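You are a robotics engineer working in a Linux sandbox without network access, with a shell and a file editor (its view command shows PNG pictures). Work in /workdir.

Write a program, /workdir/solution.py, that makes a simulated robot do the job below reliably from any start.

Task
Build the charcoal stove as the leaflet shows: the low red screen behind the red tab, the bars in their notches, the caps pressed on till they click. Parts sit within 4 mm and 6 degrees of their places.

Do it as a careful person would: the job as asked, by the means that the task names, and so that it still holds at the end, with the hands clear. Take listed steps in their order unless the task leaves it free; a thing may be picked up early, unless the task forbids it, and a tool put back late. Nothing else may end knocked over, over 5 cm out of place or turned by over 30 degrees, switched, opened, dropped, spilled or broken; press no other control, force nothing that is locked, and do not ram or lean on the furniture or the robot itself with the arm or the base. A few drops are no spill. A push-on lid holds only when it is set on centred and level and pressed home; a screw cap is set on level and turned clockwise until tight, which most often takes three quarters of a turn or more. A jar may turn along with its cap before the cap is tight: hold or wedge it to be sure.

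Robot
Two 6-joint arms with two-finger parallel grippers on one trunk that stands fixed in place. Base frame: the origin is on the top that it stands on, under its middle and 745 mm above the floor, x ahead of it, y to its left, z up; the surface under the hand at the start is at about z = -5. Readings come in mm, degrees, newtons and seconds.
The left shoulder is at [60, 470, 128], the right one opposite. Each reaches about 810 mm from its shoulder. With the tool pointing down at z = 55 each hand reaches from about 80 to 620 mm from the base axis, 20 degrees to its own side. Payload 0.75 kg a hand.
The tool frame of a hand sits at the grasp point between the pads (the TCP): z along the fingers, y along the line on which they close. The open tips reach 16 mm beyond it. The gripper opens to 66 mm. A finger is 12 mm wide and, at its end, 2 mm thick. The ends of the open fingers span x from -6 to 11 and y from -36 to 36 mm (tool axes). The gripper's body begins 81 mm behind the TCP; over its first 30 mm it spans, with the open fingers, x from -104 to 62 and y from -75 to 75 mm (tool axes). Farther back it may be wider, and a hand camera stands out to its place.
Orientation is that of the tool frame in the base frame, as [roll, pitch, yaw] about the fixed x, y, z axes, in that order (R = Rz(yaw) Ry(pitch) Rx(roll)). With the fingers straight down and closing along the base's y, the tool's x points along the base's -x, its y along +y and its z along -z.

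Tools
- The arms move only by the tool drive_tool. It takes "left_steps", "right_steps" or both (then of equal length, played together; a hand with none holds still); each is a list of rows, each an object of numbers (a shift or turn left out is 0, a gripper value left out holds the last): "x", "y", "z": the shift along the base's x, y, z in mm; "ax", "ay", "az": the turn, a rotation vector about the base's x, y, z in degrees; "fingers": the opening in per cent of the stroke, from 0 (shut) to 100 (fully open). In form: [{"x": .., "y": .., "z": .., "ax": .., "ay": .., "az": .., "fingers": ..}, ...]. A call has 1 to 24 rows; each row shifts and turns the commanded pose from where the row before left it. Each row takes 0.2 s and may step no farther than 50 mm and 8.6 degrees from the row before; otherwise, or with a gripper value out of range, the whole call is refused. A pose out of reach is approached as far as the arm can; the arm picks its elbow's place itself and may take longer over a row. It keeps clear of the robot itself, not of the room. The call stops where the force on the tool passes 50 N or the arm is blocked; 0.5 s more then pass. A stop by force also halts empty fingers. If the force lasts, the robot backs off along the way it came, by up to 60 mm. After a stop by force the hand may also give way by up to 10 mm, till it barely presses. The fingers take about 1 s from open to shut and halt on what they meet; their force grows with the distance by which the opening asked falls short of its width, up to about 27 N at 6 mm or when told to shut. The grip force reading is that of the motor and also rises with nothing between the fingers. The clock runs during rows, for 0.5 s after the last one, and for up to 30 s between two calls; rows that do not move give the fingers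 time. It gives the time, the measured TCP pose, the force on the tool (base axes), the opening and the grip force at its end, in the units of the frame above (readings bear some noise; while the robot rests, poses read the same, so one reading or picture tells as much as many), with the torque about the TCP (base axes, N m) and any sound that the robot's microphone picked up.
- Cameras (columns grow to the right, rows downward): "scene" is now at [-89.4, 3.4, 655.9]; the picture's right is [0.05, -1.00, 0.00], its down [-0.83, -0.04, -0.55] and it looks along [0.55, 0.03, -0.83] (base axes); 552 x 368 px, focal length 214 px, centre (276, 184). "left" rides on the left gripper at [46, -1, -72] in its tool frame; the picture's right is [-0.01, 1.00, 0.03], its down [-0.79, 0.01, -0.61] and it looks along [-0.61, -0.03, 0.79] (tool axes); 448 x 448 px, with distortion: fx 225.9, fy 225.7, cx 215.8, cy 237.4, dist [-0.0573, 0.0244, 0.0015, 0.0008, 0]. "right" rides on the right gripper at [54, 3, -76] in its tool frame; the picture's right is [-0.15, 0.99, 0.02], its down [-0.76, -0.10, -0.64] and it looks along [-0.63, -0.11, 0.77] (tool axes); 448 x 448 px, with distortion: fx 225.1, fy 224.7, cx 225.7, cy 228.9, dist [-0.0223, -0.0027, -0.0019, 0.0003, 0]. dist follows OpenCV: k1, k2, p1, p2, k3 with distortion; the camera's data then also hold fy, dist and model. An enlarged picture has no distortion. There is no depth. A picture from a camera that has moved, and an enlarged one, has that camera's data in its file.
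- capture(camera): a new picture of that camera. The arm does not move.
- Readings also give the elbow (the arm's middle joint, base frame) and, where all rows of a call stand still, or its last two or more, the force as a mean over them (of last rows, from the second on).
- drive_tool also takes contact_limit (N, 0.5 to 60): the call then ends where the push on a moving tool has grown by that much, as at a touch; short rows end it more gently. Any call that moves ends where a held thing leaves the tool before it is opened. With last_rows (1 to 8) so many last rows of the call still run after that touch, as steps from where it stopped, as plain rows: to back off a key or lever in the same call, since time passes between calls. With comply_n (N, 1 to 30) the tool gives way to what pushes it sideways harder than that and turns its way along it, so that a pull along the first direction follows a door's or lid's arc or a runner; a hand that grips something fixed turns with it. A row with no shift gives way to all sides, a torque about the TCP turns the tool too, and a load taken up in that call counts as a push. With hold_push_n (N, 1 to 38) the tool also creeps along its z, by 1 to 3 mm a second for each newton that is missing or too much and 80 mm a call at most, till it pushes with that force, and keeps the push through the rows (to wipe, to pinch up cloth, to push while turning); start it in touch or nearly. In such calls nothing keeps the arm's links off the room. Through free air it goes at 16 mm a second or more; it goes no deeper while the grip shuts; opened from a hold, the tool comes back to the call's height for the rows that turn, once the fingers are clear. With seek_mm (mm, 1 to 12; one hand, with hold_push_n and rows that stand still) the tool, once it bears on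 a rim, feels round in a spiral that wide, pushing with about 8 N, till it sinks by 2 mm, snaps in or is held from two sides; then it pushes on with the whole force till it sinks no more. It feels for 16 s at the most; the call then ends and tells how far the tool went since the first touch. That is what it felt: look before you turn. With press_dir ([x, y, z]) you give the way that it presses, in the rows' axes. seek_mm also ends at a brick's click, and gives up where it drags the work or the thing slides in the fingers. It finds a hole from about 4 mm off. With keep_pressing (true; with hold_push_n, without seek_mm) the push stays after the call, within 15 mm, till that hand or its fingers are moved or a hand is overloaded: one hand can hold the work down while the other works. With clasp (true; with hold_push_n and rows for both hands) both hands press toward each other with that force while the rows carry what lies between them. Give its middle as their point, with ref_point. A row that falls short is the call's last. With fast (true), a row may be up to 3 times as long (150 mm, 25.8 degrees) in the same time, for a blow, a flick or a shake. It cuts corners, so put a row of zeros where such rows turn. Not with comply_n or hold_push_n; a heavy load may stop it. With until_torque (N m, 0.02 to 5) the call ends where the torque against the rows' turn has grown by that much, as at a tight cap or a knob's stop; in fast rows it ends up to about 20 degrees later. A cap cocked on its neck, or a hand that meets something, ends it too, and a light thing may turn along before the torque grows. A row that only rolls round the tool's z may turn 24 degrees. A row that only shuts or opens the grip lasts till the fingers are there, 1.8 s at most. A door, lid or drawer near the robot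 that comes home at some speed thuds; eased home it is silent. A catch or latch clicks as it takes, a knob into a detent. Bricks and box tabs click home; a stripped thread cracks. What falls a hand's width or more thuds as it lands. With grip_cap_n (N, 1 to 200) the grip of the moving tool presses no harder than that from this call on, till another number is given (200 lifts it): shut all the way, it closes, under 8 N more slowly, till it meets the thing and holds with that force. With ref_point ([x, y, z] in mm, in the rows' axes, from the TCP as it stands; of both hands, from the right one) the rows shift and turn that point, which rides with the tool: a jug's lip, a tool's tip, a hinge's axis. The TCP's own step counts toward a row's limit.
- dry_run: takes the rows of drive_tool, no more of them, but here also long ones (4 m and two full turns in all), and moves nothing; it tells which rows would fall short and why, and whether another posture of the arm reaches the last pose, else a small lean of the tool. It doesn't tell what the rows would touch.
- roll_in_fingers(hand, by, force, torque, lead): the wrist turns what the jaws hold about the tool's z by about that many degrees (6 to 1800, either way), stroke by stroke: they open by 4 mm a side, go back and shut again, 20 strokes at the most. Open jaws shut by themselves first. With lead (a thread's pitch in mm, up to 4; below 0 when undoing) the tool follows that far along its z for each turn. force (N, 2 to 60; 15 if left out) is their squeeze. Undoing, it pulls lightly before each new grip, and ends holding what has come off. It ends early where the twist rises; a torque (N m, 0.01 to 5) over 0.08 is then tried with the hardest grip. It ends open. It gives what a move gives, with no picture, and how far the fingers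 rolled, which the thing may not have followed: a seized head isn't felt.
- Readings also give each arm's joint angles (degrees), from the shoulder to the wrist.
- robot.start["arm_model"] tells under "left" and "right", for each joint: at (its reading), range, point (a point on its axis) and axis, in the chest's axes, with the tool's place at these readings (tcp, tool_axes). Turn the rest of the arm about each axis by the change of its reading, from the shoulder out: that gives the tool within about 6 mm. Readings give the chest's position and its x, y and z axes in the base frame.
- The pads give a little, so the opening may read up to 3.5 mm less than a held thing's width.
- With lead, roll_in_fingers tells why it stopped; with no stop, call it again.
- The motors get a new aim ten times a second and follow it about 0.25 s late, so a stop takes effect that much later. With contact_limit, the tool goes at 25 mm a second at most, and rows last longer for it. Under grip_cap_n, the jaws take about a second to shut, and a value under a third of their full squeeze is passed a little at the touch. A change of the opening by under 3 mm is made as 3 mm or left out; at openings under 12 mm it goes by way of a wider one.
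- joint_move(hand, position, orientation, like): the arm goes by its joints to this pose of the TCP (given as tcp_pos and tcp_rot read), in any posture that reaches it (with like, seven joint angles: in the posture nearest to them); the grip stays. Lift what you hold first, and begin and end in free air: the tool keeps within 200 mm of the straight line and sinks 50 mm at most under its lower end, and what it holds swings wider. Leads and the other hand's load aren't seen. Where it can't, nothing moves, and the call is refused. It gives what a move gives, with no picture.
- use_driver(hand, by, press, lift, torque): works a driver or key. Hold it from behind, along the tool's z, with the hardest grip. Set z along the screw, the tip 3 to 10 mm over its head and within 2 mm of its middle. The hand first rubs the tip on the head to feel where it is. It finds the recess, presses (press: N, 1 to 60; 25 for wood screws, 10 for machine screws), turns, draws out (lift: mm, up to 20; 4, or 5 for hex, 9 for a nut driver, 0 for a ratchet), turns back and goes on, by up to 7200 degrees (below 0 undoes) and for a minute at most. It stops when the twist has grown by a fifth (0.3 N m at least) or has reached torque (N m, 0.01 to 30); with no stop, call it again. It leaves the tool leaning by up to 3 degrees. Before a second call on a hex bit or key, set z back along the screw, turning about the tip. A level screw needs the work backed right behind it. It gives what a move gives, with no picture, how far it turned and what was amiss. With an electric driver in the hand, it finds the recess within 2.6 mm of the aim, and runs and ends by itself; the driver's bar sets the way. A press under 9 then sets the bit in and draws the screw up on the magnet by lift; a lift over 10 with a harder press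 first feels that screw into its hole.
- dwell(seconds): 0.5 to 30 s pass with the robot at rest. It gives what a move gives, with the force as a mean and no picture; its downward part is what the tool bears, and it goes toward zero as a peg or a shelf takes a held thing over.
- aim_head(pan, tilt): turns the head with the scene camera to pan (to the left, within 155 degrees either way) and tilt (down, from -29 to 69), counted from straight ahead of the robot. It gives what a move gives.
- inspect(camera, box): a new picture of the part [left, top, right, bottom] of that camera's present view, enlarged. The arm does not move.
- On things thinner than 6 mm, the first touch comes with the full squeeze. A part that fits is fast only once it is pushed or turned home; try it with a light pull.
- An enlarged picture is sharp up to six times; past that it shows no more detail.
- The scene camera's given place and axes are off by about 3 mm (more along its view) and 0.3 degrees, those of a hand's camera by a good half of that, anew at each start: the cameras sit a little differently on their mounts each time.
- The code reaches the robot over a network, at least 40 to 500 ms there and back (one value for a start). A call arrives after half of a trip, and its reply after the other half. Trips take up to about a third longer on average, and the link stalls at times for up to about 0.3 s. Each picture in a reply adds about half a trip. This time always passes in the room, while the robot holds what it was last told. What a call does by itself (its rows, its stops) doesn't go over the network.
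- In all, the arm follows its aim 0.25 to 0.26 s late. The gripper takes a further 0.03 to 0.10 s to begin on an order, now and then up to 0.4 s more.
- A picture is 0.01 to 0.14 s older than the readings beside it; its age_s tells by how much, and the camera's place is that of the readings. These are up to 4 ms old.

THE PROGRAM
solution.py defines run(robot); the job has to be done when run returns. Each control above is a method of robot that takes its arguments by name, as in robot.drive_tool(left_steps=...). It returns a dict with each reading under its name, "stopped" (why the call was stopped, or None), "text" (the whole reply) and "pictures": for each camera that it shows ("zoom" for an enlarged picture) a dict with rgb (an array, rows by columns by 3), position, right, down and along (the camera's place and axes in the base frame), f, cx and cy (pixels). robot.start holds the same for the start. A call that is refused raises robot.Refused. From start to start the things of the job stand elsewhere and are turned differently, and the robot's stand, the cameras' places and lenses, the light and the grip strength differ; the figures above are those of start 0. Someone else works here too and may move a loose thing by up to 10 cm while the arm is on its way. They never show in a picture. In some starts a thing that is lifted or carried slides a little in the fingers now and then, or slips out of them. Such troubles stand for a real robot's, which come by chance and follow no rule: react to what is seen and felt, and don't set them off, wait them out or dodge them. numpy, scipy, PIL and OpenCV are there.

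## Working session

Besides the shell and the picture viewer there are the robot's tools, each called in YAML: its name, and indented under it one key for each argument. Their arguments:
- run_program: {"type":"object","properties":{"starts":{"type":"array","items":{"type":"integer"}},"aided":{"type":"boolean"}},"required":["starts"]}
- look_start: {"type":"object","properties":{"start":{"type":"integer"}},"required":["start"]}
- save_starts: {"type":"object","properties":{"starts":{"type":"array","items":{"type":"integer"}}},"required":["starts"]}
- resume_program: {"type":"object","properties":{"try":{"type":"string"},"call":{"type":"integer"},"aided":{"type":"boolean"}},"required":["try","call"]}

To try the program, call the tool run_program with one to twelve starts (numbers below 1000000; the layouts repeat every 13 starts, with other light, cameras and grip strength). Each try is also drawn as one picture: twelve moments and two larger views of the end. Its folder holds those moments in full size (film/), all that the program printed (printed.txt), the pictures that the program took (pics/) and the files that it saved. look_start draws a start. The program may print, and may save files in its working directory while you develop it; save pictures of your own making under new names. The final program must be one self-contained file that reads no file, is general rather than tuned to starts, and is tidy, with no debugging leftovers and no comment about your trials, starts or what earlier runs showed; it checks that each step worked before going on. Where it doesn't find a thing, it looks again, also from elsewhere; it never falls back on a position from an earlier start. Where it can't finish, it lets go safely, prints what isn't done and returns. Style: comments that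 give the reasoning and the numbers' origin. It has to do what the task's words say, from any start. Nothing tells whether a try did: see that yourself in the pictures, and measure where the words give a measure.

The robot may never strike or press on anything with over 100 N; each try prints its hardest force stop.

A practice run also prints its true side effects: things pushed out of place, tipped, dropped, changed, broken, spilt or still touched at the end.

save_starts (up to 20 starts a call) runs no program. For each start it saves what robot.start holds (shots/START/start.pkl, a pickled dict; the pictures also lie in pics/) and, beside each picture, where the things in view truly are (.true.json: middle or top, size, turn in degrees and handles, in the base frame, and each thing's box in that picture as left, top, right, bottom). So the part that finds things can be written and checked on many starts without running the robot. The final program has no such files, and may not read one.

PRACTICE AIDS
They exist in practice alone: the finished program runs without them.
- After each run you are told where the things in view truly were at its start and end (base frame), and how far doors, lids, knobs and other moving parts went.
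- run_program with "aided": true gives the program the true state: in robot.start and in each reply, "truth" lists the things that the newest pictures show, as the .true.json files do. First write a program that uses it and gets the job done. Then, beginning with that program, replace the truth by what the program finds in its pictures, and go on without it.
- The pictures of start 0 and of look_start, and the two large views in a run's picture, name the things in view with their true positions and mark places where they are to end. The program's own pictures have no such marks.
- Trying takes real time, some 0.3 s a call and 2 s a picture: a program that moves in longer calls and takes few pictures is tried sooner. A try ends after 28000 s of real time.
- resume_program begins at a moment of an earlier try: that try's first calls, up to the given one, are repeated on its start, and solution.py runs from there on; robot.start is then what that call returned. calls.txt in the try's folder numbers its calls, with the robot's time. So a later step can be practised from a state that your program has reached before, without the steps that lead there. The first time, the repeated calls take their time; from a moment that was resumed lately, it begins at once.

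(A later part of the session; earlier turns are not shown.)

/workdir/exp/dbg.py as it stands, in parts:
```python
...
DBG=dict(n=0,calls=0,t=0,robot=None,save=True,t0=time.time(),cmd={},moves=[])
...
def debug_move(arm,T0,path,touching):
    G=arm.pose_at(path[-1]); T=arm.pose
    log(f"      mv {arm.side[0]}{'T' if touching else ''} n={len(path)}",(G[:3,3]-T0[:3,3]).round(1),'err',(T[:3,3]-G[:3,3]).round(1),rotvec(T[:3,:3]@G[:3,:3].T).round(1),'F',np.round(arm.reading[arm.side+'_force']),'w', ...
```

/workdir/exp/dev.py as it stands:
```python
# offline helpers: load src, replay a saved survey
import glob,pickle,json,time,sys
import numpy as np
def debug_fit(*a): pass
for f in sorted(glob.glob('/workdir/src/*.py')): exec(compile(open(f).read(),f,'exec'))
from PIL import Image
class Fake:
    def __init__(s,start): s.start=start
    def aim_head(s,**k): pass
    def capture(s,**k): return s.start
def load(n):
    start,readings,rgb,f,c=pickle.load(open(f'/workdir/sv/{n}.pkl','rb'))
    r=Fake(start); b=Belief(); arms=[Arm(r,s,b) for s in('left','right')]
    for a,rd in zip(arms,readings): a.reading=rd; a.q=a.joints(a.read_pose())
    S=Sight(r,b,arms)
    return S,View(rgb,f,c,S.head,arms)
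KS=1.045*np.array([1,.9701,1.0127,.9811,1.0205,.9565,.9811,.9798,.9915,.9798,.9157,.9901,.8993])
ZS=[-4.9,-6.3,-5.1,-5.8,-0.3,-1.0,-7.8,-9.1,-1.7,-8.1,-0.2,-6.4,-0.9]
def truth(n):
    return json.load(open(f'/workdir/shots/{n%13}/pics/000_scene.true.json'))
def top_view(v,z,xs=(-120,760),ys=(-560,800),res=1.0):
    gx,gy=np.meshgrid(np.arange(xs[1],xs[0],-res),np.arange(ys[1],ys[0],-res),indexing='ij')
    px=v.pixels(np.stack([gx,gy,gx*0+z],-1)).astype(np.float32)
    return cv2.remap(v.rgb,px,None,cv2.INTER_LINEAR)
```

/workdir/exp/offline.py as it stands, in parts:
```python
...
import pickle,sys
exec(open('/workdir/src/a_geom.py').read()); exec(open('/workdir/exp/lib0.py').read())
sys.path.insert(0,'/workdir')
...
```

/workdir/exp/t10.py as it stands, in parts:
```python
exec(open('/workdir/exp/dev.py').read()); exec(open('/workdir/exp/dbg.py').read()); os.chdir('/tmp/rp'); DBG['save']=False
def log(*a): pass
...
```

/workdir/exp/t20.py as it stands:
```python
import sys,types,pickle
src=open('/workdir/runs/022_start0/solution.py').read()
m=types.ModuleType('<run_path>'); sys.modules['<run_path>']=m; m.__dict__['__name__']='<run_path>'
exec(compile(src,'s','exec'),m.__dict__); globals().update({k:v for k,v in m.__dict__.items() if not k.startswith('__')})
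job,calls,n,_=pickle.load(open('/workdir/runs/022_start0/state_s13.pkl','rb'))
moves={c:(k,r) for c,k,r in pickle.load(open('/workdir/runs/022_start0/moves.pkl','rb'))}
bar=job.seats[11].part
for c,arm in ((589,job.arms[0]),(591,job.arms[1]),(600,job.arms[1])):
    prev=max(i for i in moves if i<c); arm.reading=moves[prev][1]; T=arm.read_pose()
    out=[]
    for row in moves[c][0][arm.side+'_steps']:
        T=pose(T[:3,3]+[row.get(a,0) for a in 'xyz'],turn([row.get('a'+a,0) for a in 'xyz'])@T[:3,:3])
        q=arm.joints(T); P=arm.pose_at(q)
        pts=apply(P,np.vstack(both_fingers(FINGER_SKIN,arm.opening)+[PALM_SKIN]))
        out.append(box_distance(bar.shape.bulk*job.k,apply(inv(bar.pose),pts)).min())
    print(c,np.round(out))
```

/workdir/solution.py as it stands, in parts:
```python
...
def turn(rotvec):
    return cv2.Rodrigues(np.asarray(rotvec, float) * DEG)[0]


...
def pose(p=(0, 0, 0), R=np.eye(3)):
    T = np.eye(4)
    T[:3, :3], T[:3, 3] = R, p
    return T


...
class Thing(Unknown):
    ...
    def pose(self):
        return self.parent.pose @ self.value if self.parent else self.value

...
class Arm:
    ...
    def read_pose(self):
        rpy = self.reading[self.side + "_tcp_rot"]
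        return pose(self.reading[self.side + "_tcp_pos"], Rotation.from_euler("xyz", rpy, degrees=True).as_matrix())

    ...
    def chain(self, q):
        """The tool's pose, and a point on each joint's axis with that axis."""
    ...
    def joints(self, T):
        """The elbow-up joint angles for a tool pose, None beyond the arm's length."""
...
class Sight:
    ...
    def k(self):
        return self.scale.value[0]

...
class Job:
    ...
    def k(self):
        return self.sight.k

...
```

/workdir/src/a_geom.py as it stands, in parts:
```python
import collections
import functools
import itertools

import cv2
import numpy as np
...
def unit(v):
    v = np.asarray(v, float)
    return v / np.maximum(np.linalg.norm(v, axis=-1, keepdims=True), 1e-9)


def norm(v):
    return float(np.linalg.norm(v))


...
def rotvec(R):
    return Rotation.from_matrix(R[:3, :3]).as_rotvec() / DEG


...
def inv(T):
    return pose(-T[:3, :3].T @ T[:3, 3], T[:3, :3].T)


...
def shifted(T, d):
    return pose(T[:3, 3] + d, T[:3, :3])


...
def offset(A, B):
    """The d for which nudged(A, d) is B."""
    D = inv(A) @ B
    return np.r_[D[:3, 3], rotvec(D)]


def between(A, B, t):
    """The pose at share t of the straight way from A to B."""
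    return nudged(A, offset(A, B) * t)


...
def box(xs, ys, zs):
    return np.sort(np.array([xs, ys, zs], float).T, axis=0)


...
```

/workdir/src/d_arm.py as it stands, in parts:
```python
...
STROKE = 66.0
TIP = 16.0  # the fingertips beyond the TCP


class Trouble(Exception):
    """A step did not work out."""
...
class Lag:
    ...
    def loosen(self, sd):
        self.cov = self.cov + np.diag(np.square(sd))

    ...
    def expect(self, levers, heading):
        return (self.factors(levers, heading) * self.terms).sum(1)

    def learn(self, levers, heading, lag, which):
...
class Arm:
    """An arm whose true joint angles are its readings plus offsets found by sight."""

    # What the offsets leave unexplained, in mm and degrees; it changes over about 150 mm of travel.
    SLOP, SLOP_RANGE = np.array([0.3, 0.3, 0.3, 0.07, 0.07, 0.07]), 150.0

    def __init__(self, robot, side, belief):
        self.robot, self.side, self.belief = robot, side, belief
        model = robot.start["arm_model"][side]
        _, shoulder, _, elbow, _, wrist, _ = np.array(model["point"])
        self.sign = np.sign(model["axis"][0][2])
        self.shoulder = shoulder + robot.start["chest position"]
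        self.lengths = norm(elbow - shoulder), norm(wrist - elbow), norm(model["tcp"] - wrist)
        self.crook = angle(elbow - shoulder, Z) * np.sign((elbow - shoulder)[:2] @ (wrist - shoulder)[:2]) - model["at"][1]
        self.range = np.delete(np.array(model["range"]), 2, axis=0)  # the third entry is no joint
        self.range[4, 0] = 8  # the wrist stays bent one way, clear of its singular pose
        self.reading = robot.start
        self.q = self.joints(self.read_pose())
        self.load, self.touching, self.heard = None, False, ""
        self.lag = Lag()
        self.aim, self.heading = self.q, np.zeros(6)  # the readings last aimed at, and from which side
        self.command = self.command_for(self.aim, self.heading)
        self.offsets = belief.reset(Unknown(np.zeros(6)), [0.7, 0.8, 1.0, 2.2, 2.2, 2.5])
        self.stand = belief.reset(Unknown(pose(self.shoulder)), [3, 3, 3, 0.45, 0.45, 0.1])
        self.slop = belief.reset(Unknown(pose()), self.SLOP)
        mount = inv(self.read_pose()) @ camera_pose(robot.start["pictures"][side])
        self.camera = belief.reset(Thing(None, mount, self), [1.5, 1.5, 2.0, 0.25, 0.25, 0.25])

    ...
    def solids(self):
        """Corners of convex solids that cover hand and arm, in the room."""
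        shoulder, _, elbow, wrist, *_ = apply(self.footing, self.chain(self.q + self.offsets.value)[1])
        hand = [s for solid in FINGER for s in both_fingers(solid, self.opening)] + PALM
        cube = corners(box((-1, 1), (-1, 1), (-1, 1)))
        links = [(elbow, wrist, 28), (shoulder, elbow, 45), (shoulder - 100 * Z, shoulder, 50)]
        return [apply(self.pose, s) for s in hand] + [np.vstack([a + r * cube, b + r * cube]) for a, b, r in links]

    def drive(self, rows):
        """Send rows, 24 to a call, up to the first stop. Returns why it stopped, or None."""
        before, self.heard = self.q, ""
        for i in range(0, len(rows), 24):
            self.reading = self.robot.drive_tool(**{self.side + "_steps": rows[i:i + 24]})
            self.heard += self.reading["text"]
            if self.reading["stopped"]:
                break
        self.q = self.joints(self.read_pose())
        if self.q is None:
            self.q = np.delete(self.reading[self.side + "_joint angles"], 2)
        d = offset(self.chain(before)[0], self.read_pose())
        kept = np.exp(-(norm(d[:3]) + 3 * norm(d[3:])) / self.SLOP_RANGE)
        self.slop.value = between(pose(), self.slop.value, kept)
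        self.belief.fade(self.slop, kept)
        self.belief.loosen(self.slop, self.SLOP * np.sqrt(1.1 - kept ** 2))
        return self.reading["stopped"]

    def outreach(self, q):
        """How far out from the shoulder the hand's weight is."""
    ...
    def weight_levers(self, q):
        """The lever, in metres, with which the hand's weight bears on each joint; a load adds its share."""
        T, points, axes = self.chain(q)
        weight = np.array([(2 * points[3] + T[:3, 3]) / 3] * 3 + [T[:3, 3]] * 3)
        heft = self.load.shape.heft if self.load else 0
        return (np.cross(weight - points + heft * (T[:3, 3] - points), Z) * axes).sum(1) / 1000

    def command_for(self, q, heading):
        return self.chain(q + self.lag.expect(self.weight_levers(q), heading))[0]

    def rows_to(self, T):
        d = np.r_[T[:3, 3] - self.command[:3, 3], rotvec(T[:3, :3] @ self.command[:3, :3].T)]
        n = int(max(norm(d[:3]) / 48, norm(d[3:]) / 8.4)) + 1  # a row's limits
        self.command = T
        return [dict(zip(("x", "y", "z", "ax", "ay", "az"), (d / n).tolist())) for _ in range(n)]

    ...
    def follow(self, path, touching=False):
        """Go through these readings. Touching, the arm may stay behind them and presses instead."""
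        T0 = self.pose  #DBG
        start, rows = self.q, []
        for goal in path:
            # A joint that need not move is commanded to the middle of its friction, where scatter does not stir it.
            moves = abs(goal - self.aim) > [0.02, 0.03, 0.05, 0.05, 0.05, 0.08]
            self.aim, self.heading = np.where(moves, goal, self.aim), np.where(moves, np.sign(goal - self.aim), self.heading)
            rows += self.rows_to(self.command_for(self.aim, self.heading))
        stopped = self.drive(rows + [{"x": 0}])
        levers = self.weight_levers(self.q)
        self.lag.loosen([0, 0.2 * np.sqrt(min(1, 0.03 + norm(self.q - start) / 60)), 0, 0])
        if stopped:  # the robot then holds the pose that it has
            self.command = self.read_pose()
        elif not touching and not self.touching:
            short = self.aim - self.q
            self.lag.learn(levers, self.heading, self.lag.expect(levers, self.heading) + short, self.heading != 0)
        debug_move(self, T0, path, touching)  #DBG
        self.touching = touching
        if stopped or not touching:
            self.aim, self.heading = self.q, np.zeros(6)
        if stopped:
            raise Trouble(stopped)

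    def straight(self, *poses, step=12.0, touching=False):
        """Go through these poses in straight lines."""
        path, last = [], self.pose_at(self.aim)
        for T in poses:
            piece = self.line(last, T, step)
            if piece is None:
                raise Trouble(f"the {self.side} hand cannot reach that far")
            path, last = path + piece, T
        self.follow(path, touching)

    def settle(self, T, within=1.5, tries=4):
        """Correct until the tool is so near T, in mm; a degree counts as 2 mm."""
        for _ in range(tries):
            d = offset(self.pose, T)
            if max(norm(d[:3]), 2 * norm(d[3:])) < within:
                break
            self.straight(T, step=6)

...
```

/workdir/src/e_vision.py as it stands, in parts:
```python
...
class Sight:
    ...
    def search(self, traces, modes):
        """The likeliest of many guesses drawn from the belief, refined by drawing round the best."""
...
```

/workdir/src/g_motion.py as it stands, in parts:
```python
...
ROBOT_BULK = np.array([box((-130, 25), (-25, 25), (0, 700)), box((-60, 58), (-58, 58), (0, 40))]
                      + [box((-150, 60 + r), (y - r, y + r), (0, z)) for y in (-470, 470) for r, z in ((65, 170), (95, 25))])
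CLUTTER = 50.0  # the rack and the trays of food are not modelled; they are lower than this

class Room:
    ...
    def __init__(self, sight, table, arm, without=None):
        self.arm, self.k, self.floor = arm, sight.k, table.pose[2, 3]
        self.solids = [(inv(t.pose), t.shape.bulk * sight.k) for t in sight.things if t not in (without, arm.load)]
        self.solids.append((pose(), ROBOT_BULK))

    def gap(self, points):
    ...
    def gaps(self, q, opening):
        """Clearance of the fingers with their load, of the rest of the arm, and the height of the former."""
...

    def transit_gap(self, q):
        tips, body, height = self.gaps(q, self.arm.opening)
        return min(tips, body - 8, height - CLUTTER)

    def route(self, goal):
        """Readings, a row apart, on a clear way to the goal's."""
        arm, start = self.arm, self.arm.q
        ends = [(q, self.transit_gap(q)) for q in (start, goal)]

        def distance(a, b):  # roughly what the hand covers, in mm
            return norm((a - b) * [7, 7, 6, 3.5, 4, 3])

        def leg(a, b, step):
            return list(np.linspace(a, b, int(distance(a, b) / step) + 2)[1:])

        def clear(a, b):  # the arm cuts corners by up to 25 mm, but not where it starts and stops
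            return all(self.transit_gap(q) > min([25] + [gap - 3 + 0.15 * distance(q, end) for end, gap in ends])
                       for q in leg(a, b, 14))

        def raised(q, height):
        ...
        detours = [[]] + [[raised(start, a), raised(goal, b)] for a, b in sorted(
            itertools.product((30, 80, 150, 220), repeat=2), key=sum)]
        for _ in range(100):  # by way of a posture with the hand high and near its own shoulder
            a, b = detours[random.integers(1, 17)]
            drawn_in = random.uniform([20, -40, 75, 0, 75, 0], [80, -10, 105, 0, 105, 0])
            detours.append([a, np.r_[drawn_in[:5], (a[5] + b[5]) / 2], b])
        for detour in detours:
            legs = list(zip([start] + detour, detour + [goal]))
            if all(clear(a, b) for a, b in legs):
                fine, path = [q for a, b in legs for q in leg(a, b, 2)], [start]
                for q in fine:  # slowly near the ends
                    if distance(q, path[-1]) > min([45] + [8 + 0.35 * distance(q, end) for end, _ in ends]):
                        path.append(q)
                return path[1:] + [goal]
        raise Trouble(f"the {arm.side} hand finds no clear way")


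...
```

View /tmp/m.png

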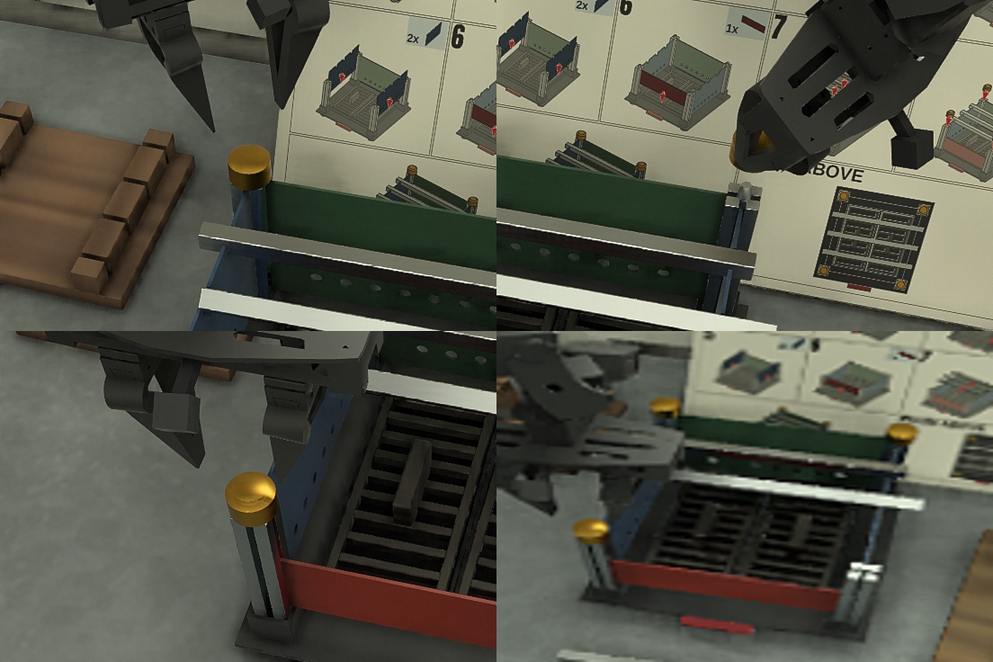

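```bash
cd /workdir && sed -i 's/^for c,arm in .*/for c,arm in [(c,job.arms[0] if "left_steps" in moves[c][0] else job.arms[1]) for c in moves if 527<c<573 and len(list(moves[c][0].values())[0])>6]:/' exp/t20.py && python3 exp/t20.py; sed -n 560,592p runs/022_start0/log.txt | cut -c1-150
```

```text
528 [556. 547. 539. 531. 520. 510. 497. 481. 464. 447. 431. 415. 399. 383. 368. 349. 328. 307. 287. 268. 251. 236. 221. 203.]
529 [186. 173. 165. 161. 158. 158. 158.]
540 [144. 145. 153. 172. 185. 170. 145. 120.  98.  81.  72.  77.  90. 105. 118. 131. 145. 165. 162. 164. 155. 151. 150. 150.]
556 [140. 127.  96.  75.  56.  44.  35.  24.   9.  -3.  15.  17.  30.  53.  80. 106. 133. 160. 187. 212. 238. 263. 289. 312.]
557 [339. 362. 384. 405. 426. 463. 494. 522. 547. 570. 589. 598. 588. 580. 574. 570. 567. 564. 564. 564.]
558 [430. 436. 447. 462. 462. 435. 409. 383. 349. 314. 277. 239. 202. 164. 130.  99.  77.  69.  78.  99. 120. 122. 138. 163.]
559 [156. 151. 149. 149. 149. 149. 149.]
571 [151. 151. 135. 112.  88.  72.  70.  81.  63.  41.  30.  43.  58.  76.  98. 118. 117. 107.  98.  93.  89.  86.  86.  86.]
[527] time 900.8 907.67 74.33
[529] mv r n=19 [12.5 385.1 -270.8] err [1.5 1.5 -1.4] [0.3 -0. -0.1] F [-2. -0. 1.] w 66.1
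[530] fit#118 cap right q=1.00 zz=2.0
[530] seen [-0.2 -0. 0.5 0. -0. -0.]
[532] mv r n=3 [-4.5 3. -11.9] err [1.2 0.8 1.4] [0.4 -0.2 -0.1] F [2. -1. 3.] w 43.0
[533] mv r n=3 [-4.9 5.7 -19.7] err [2.8 -1.1 7.7] [0.4 -0.5 -0.3] F [-5. -9. 24.] w 41.2
[534] mv r n=2 [-2.8 1.1 -7.7] err [2.9 -0.8 7.6] [0.7 -0.6 -0.4] F [-2. -8. 26.] w 41.0
[535] mv r n=2 [-2.9 0.8 -7.6] err [2.8 -0.7 7.6] [0.7 -0.6 -0.4] F [-5. -10. 26.] w 41.2
[536] mv r n=2 [-2.8 0.7 -7.6] err [3.2 -0.4 7.6] [0.7 -0.7 -0.4] F [-8. -10. 28.] w 41.0
[537] mv r n=2 [-3.2 0.4 -7.6] err [3.3 -0.2 7.6] [0.8 -0.8 -0.4] F [-4. -9. 30.] w 41.0
[538] grip 26.3 27.12 27.1 [-0.9 0.5 1.6 0.1 0.1 -0.2]
[539] mv rT n=2 [-0. -0. 18.] err [-1.8 1.3 -5.2] [-0.3 0.1 0.1] F [1. 1. -9.] w 26.3
[541] mv r n=25 [-197.3 353.8 -5.5] err [0.3 -0.7 -5.1] [-0.5 -0.3 0.5] F [0. 2. 3.] w 26.3
[543] fit#119 cap right+scene q=0.92 zz=0.1
[543] inhand [0.3 0.1 0.1 0.2 -0.1 -0.1] [0.2 0.2 0.3 0.3 0.4 1.]
[544] mv r n=1 [-0.2 0.5 -4.3] err [1.3 0. 0.1] [-0. -0.5 0.4] F [1. 8. -2.] w 26.3
[545] mv rT n=4 [-1.3 -0. -11.1] err [0.9 2.4 2.2] [0.4 -0.2 -0.1] F [2. -0. 9.] w 26.3
[546] mv rT n=1 [-0.9 -2.4 -4.2] err [0.9 2.7 4.1] [0.6 -0. -0.3] F [2. 1. 11.] w 26.3
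[546] home 4 [0.9 3. 0. 1. 2.9 0.3] [2.3, 1.2, 11.3]
[547] mv rT n=2 [-0.9 -2.7 -12.1] err [0.7 5.3 12.] [1.4 0.1 -0.4] F [1. -2. 16.] w 26.3
[547] home 12 [0.6 5.8 -0.3 0.8 5.6 0.4] [0.8, -1.7, 15.9]
[548] mv rT n=2 [-0.7 -5.3 -20.] err [0.9 8.1 19.6] [2.3 0.1 -0.5] F [-0. -3. 22.] w 26.3
[548] home 20 [0.8 9. -0.7 1. 8.7 0.3] [-0.1, -3.0, 21.6]
[549] mv rT n=2 [-0.9 -8.1 -27.6] err [0.7 8.4 27.8] [2.6 0.2 -0.4] F [1. -9. 30.] w 26.3
[549] home 28 [0.6 9.4 -0.6 0.8 9.1 0.6] [0.9, -9.2, 30.1]
[550] mv rT n=2 [-0.7 -8.4 -35.8] err [0.7 8.6 35.9] [2.8 0.3 -0.2] F [1. -17. 41.] w 26.5
[550] home 36 [0.6 9.6 -0.6 0.7 9.5 0.6] [1.3, -16.6, 41.1]
[551] mv rT n=4 [-0.7 -8.6 -1.9] err [0.5 3.7 2.3] [0.7 -0.1 0.1] F [-1. -1. -2.] w 26.3
[553] mv r n=4 [6.5 -11.3 32.3] err [0.9 0.8 -6.] [-0.3 -0.2 -0.2] F [2. 16. -4.] w 43.4
[555] fit#120 cap right+scene q=0.97 zz=9.5
[555] placed 0.97 [0. 2.6 0.3 0. 2.6 0.3]
[555] CHECKPOINT s13w
[555] plan back left cap -> back left cap left [90. 123. -5.] [0 0 8] 0 0.03
```

```bash
cd /workdir
cat > exp/t21.py <<'E'
import sys,types,pickle
src=open('/workdir/runs/022_start0/solution.py').read()
m=types.ModuleType('<run_path>'); sys.modules['<run_path>']=m; m.__dict__['__name__']='<run_path>'
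exec(compile(src,'s','exec'),m.__dict__); globals().update({k:v for k,v in m.__dict__.items() if not k.startswith('__')})
job,calls,n,_=pickle.load(open('/workdir/runs/022_start0/state_s13.pkl','rb'))
moves={c:(k,r) for c,k,r in pickle.load(open('/workdir/runs/022_start0/moves.pkl','rb'))}
np.set_printoptions(precision=2)
print('idle',[moves[c][1]['right_tcp_pos'] for c in (557,558,559,563,570,580,586)])
print(job.arms[0].range, job.arms[0].lengths, job.arms[0].crook)
for cs,arm in ((range(580,584),job.arms[0]),(range(619,623),job.arms[1]),(range(547,551),job.arms[1])):
    def st(c):
        arm.reading=r=moves[c][1]; T=arm.read_pose(); q=arm.joints(T); _,p,a=arm.chain(q)
        return T,q,((np.cross(T[:3,3]-p,r[arm.side+'_force'])/1000+r[arm.side+'_moment'])*a).sum(1)
    T,q0,t0=st(cs[0]-1)
    for c in cs:
        for row in moves[c][0][arm.side+'_steps']:
            T=pose(T[:3,3]+[row.get(a,0) for a in 'xyz'],turn([row.get('a'+a,0) for a in 'xyz'])@T[:3,:3])
        _,q,t=st(c); d=arm.joints(T)-q
        print(c,q.round(),'defl',d,'tau',t0-t,'ratio',d/(t0-t))
E
python3 exp/t21.py; grep -h " grip " runs/022_start0/log.txt | cut -c1-40 | tr '\n' ';'
```

```text
idle [[291.2, -638.3, 326.8], [291.2, -638.3, 326.8], [291.2, -638.3, 326.8], [291.2, -638.3, 326.8], [291.2, -638.3, 326.8], [291.2, -638.2, 326.8], [291.2, -638.2, 326.8]]
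[[-175.  175.]
 [-104.   70.]
 [   2.  178.]
 [-175.  175.]
 [   8.  126.]
 [-175.  175.]] (305.90928393888277, 300.05682795097334, 199.82795099785216) 11.214197934414168
580 [34. 27. 65.  5. 87. 70.] defl [-0.04  0.52  0.43  0.05 -0.5  -0.13] tau [ 0.09  2.73  2.31 -0.02  0.21 -0.02] ratio [-0.47  0.19  0.18 -2.96 -2.44  6.12]
581 [34. 26. 66.  4. 86. 70.] defl [-0.1   1.11  0.95  0.1  -0.84 -0.24] tau [-0.21  7.19  5.42 -0.17  0.42 -0.04] ratio [ 0.47  0.15  0.17 -0.59 -1.99  5.47]
582 [34. 26. 67.  5. 85. 70.] defl [-0.07  1.77  1.27  0.08 -0.88 -0.09] tau [ 0.4  10.95  8.09 -0.14  0.78  0.01] ratio [-0.18  0.16  0.16 -0.54 -1.12 -7.05]
583 [34. 26. 67.  5. 84. 70.] defl [ 0.09  2.35  1.76  0.01 -0.92 -0.15] tau [ 0.66 14.29 10.57 -0.23  1.2  -0.04] ratio [ 0.13  0.16  0.17 -0.05 -0.77  3.41]
619 [ 47.  27.  70.   6.  52. -10.] defl [ 0.14  0.21  1.57 -0.07 -0.61 -0.06] tau [ 0.36  5.59  5.05 -0.2   1.9  -0.04] ratio [ 0.4   0.04  0.31  0.34 -0.32  1.81]
620 [ 47.  27.  70.   7.  50. -10.] defl [ 0.27  0.67  1.97 -0.14 -0.56 -0.14] tau [ 0.61  8.31  6.77 -0.22  2.29 -0.03] ratio [ 0.45  0.08  0.29  0.65 -0.24  4.25]
621 [ 47.  27.  71.   7.  49. -10.] defl [ 0.26  1.38  1.99 -0.06 -0.36 -0.34] tau [ 0.31 10.63  7.58 -0.34  2.14 -0.04] ratio [ 0.83  0.13  0.26  0.17 -0.17  8.43]
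622 [ 47.  27.  72.   7.  47. -10.] defl [ 0.31  1.88  2.17 -0.29 -0.35 -0.52] tau [ 0.4  13.88  9.41 -0.51  2.47 -0.14] ratio [ 0.77  0.14  0.23  0.57 -0.14  3.62]
547 [ 83.  43.  68.  16.  50. -42.] defl [-0.01  0.62  0.23 -0.22 -0.01 -0.06] tau [-0.77  2.45  0.75 -0.42 -0.29 -0.05] ratio [0.01 0.25 0.3  0.51 0.02 1.07]
548 [ 83.  43.  68.  17.  49. -42.] defl [ 0.01  1.18  0.5  -0.39  0.02 -0.02] tau [-1.31  5.69  2.32 -0.81 -0.25 -0.06] ratio [-0.01  0.21  0.21  0.49 -0.1   0.41]
549 [ 82.  43.  68.  17.  48. -43.] defl [ 0.03  2.01  0.53 -0.41 -0.54 -0.1 ] tau [-0.56  9.76  3.22 -0.8  -1.09 -0.08] ratio [-0.05  0.21  0.17  0.51  0.49  1.32]
550 [ 82.  43.  69.  17.  48. -43.] defl [ 0.29  2.75  0.7  -0.47 -1.33 -0.03] tau [-0.28 15.23  4.65 -0.89 -2.04  0.04] ratio [-1.04  0.18  0.15  0.52  0.66 -0.65]
[69] grip 12.2 12.52 26.5 [-0.4 0.2 0.7 ;[94] grip 12.2 12.53 27.1 [-0.1 0.2 0.2 ;[119] grip 20.5 20.87 26.2 [-0.1 -0.7 0.;[143] grip 20.5 20.87 26.7 [-0.1 -0.5 -0;[166] grip 20.5 20.87 26.8 [-0.2 0.4 0.5;[191] grip 20.5 20.87 26.9 [-1.1 -0.4 0.;[214] grip 20.5 20.87 26.2 [0.3 0.1 0.1 ;[238] grip 20.3 20.87 26.7 [1.2 -1.4 1.1;[265] grip 1.8 2.09 27.1 [0.5 -0.5 0.2 0;[291] grip 1.6 2.09 27.2 [-1.1 -0.8 0.5 ;[371] grip 3.2 2.09 26.7 [0.8 2.1 -0. -0;[396] grip 1.6 2.09 26.9 [0.7 0.2 1.3 -0;[423] grip 1.6 2.09 26.5 [0.4 -1. -0. -0;[447] grip 12.2 12.52 27.2 [-0.3 -0.6 0.;[468] grip 12.2 12.52 27.4 [0.5 -0.3 0.1;[492] grip 12.2 12.52 26.5 [-0.6 0.3 1. ;[538] grip 26.3 27.12 27.1 [-0.9 0.5 1.6;[569] grip 25.9 27.12 26.7 [0.1 1.4 0.3 ;[598] grip 26.5 27.12 26.7 [-0.5 -0.2 0.;[636] grip 25.9 27.12 27.1 [-0.7 1.3 0.6;[669] grip 26.5 27.12 26.8 [-0.4 0.2 0.5;
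```

```bash
cd /workdir && cat > exp/t22.py <<'E'
exec(open('/workdir/exp/dev.py').read())
np.set_printoptions(precision=1,suppress=True,linewidth=200)
S,v=load(0)
for arm in S.arms:
  s=np.sign(arm.shoulder[1])
  for cam in ([260,400,450],[230,420,460],[300,420,450]):
   for up in (1,-1):
    c=np.array(cam)*[1,s,1]; d=unit(np.array([330,0,40])-c)
    y=unit(np.cross(d,Z))*up; R=np.array([np.cross(y,d),y,d]).T@turn(Y*12)
    T=pose(c-R@arm.camera.value[:3,3],R); q=arm.joints(T)
    print(arm.side,cam,up,T[:3,3],q,R[2,0].round(1))
for n in range(13):
    t=truth(n); t=t['things'] if isinstance(t,dict) else t
    st=pickle.load(open(f'/workdir/sv/{n}.pkl','rb'))[0]
    print(n,[tuple(np.round(x['centre'][:2]).astype(int).tolist()) for x in t if 'grate' in x['name'] or 'screen' in x['name']], [round(st['pictures'][c]['f']) for c in ('scene','left','right')])
E
python3 exp/t22.py
```

```text
left [260, 400, 450] 1 [264.1 364.3 371.6] [-18.6 -31.8 108.9  58.5 104.2  96.3] 0.8
left [260, 400, 450] -1 [275.5 323.5 413.4] [ 11.5 -22.   81.3  31.4 105.  -56. ] -0.5
left [230, 420, 460] 1 [236.6 383.3 382.3] [-29.5 -36.4 110.2  61.2 112.   95.9] 0.8
left [230, 420, 460] -1 [250.2 343.9 424.9] [  6.3 -26.9  82.8  33.5 108.2 -55.1] -0.6
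left [300, 420, 450] 1 [300.6 382.7 372.3] [-19.6 -21.3 101.7  59.1 108.1  90. ] 0.8
left [300, 420, 450] -1 [307.7 341.7 414.8] [  4.2 -15.1  75.6  35.8 109.9 -66.3] -0.6
right [260, 400, 450] 1 [ 263.  -365.8  363.4] [-19.1 -32.3 110.8  58.2 103.9  94.7] 0.8
right [260, 400, 450] -1 [ 277.8 -315.5  414.9] [ 13.6 -21.2  80.3  30.8 104.3 -54.4] -0.5
right [230, 420, 460] 1 [ 235.4 -384.4  374. ] [-30.1 -36.9 112.1  60.8 111.8  94.2] 0.8
right [230, 420, 460] -1 [ 253.  -336.1  426.5] [  8.7 -26.1  81.8  32.6 107.2 -53.2] -0.6
right [300, 420, 450] 1 [ 299.6 -384.1  364. ] [-20.  -21.6 103.6  58.6 107.7  88.4] 0.8
right [300, 420, 450] -1 [ 309.2 -333.5  416.5] [  6.1 -14.5  74.7  35.4 109.2 -64.7] -0.6
0 [(310, 311), (321, 451), (478, 376), (516, 374), (600, 367), (558, 370)] [214, 226, 225]
1 [(151, 332), (280, 465), (433, 465), (547, 431), (508, 442), (469, 454)] [212, 255, 222]
2 [(275, 460), (221, 632), (427, 553), (464, 567), (503, 583), (542, 599)] [206, 188, 189]
3 [(278, 310), (253, 511), (447, 458), (567, 457), (485, 458), (526, 457)] [286, 205, 244]
4 [(360, 498), (231, 622), (474, 578), (511, 565), (592, 538), (552, 552)] [229, 214, 222]
5 [(67, 190), (179, 331), (457, 431), (494, 430), (534, 429), (574, 428)] [213, 258, 241]
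6 [(320, 417), (333, 572), (511, 494), (549, 487), (629, 471), (589, 479)] [228, 222, 238]
7 [(13, 282), (229, 321), (332, 487), (368, 475), (446, 449), (407, 462)] [273, 180, 244]
8 [(310, 285), (279, 465), (463, 395), (500, 406), (579, 430), (539, 418)] [227, 199, 212]
9 [(336, 225), (317, 418), (468, 354), (506, 347), (586, 330), (546, 338)] [272, 204, 211]
10 [(252, 383), (268, 533), (442, 507), (553, 495), (515, 502), (478, 509)] [283, 218, 192]
11 [(108, 200), (280, 338), (472, 376), (510, 384), (550, 392), (591, 400)] [212, 197, 231]
12 [(258, 300), (266, 456), (431, 461), (466, 457), (503, 452), (540, 447)] [255, 184, 231]
```

```bash
cd /workdir && cp -r src src_v1 && python3 - <<'E'
import re
def sub(f,a,b,n=1):
    s=open(f).read(); assert s.count(a)>=1,(f,a); open(f,'w').write(s.replace(a,b,n))
f='src/d_arm.py'
sub(f,'''    SLOP, SLOP_RANGE = np.array([0.3, 0.3, 0.3, 0.07, 0.07, 0.07]), 150.0
''','''    SLOP, SLOP_RANGE = np.array([0.3, 0.3, 0.3, 0.07, 0.07, 0.07]), 150.0
    GIVE = np.array([0.3, 0.16, 0.14, 0.5, 0.6, 0.0])  # degrees per N m, measured by pressing on the table
''')
sub(f,'self.load, self.touching, self.heard = None, False, ""','self.load, self.touching, self.clicked = None, False, False')
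sub(f,'''        """Send rows, 24 to a call, up to the first stop. Returns why it stopped, or None."""
        before, self.heard = self.q, ""
''','''        """Send rows, 24 to a call. Any stop is trouble."""
        before = self.q
''')
sub(f,'''            self.heard += self.reading["text"]
''','''            self.clicked |= bool(re.search("heard:.*(snap|click)", self.reading["text"]))
''')
sub(f,'''        return self.reading["stopped"]

    def outreach''','''        if self.reading["stopped"]:  # the robot then holds the pose that it has
            self.command, self.aim, self.heading, self.touching = self.read_pose(), self.q, np.zeros(6), True
            raise Trouble(self.reading["stopped"])

    def outreach''')
s=open(f).read()
i=s.index('        stopped = self.drive(rows + [{"x": 0}])'); j=s.index('    def straight(')
s=s[:i]+'''        self.drive(rows + [PAUSE])
        levers = self.weight_levers(self.q)
        self.lag.loosen([0, 0.2 * np.sqrt(min(1, 0.03 + norm(self.q - start) / 60)), 0, 0])
        if not touching and not self.touching:
            short = self.aim - self.q
            self.lag.learn(levers, self.heading, self.lag.expect(levers, self.heading) + short, self.heading != 0)
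        debug_move(self, T0, path, touching)  #DBG
        self.touching = touching
        if not touching:
            self.aim, self.heading = self.q, np.zeros(6)

'''+s[j:]
i=s.index('    def settle(')
s=s[:i]+'''    def miss(self, T):
        """How far the tool is from T, in mm; a degree counts as 2 mm."""
        d = offset(self.pose, T)
        return max(norm(d[:3]), 2 * norm(d[3:]))

    def approach(self, T, run_up, within, tries=4):
        """Come to T. Friction makes small corrections erratic, so after a miss the tool takes a new run-up."""
        self.straight(T, step=7)
        for _ in range(tries - 1):
            if self.miss(T) > within:
                self.straight(shifted(T, run_up), T, step=7)

    def press(self, newtons):
        """Bear straight down on what the last move touched: each joint is bent by its share of the force."""
        T, points, axes = self.chain(self.aim)
        torques = (np.cross(points - T[:3, 3], Z * newtons) * axes).sum(1) / 1000
        start, goal = self.command, self.command_for(self.aim + self.GIVE * torques, self.heading)
        self.drive([row for t in np.linspace(0.25, 1, 4) for row in self.rows_to(between(start, goal, t))] + [PAUSE])
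        debug_move(self, self.pose, [self.aim], f"P{newtons}")  #DBG

    def fingers(self, opening):
        self.drive([{"fingers": float(np.clip(100 * opening / STROKE, 0, 100))}, PAUSE])


'''
s=s.replace('''TIP = 16.0  # the fingertips beyond the TCP
''','''TIP = 16.0  # the fingertips beyond the TCP
PAUSE = {"x": 0}  # a row in which the arm catches up
''')
open(f,'w').write(s)
sub('src/a_geom.py','import itertools\n','import itertools\nimport re\n')
sub('src/a_geom.py','import collections\n','import collections\nimport contextlib\n')

f='src/g_motion.py'
sub(f,'''        self.solids.append((pose(), ROBOT_BULK))
''','''        self.solids += [(pose(), ROBOT_BULK)] + [(inv(other.pose), HAND_BULK) for other in sight.arms if other is not arm]
''')
sub(f,'''CLUTTER = 50.0''','''HAND_BULK = np.array([box((-25, 25), (-60, 60), (-81, TIP)), box((-104, 70), (-75, 75), (-240, -62))])
CLUTTER = 50.0''')
sub(f,'''    def transit_gap(self, q):
        tips, body, height = self.gaps(q, self.arm.opening)
        return min(tips, body - 8, height - CLUTTER)
''','''    def margins(self, q):
        return np.array(self.gaps(q, self.arm.opening)) - [0, 8, CLUTTER]
''')
sub(f,'ends = [(q, self.transit_gap(q)) for q in (start, goal)]','ends = [(q, self.margins(q)) for q in (start, goal)]')
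sub(f,'''        def clear(a, b):  # the arm cuts corners by up to 25 mm, but not where it starts and stops
            return all(self.transit_gap(q) > min([25] + [gap - 3 + 0.15 * distance(q, end) for end, gap in ends])
                       for q in leg(a, b, 14))
''','''        def clear(q):  # the arm cuts corners by up to 25 mm, but not where it starts and stops
            needed = np.min([margins - 3 + distance(q, end) * np.array([0.15, 0.15, 0.3]) for end, margins in ends], axis=0)
            return (self.margins(q) > np.minimum(needed, 25)).all()
''')
sub(f,'if all(clear(a, b) for a, b in legs):','if all(clear(q) for a, b in legs for q in leg(a, b, 14)):')
sub('exp/dbg.py',"{'T' if touching else ''}","{touching if isinstance(touching,str) else 'T' if touching else ''}")
E
cat > exp/t22.py <<'E'
exec(open('/workdir/exp/dev.py').read())
np.set_printoptions(precision=2,suppress=True,linewidth=200)
S,v=load(0)
arm=S.arms[0]
c=np.array([260,410,450]); d=np.array([.2*.91,-.98*.91,-.41]); d=unit(d)
y=unit(np.cross(d,Z)); R=np.array([np.cross(y,d),y,d]).T
T=pose(c-R@[50,0,-74],R); print(T[:3,3],arm.joints(T))
for n in range(13):
    S,v=load(n)
    print(n,[ (np.round(rotvec(a.camera.value[:3,:3]@np.array([[0,-.79,-.61],[1,0,0],[0,-.61,.79]]).T)).tolist(), round(np.degrees(np.arctan(224/S.robot.start['pictures'][a.side]['f'])))) for a in S.arms])
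E
python3 exp/t22.py
```

```text
[269.39 364.01 374.02] [-22.73 -32.21 114.07  66.9  103.5   92.96]
0 [([2.0, 0.0, 0.0], 45), ([1.0, -2.0, 8.0], 45)]
1 [([3.0, 7.0, -7.0], 41), ([2.0, 3.0, 7.0], 45)]
2 [([-2.0, 4.0, -5.0], 50), ([-2.0, 3.0, 9.0], 50)]
3 [([-3.0, -1.0, -2.0], 48), ([5.0, 7.0, 0.0], 43)]
4 [([-5.0, 4.0, -1.0], 46), ([6.0, 6.0, 1.0], 45)]
5 [([0.0, -2.0, -6.0], 41), ([-0.0, -1.0, 9.0], 43)]
6 [([-1.0, -2.0, 0.0], 45), ([-4.0, -1.0, 6.0], 43)]
7 [([-3.0, 4.0, 1.0], 51), ([3.0, 7.0, -1.0], 43)]
8 [([-5.0, 7.0, -0.0], 48), ([2.0, 1.0, 0.0], 47)]
9 [([-0.0, -0.0, 3.0], 48), ([-4.0, 2.0, 3.0], 47)]
10 [([5.0, 7.0, -6.0], 46), ([-1.0, 1.0, 10.0], 49)]
11 [([-0.0, -0.0, -6.0], 49), ([0.0, 4.0, 8.0], 44)]
12 [([3.0, 2.0, -1.0], 51), ([-0.0, 3.0, 4.0], 44)]
```

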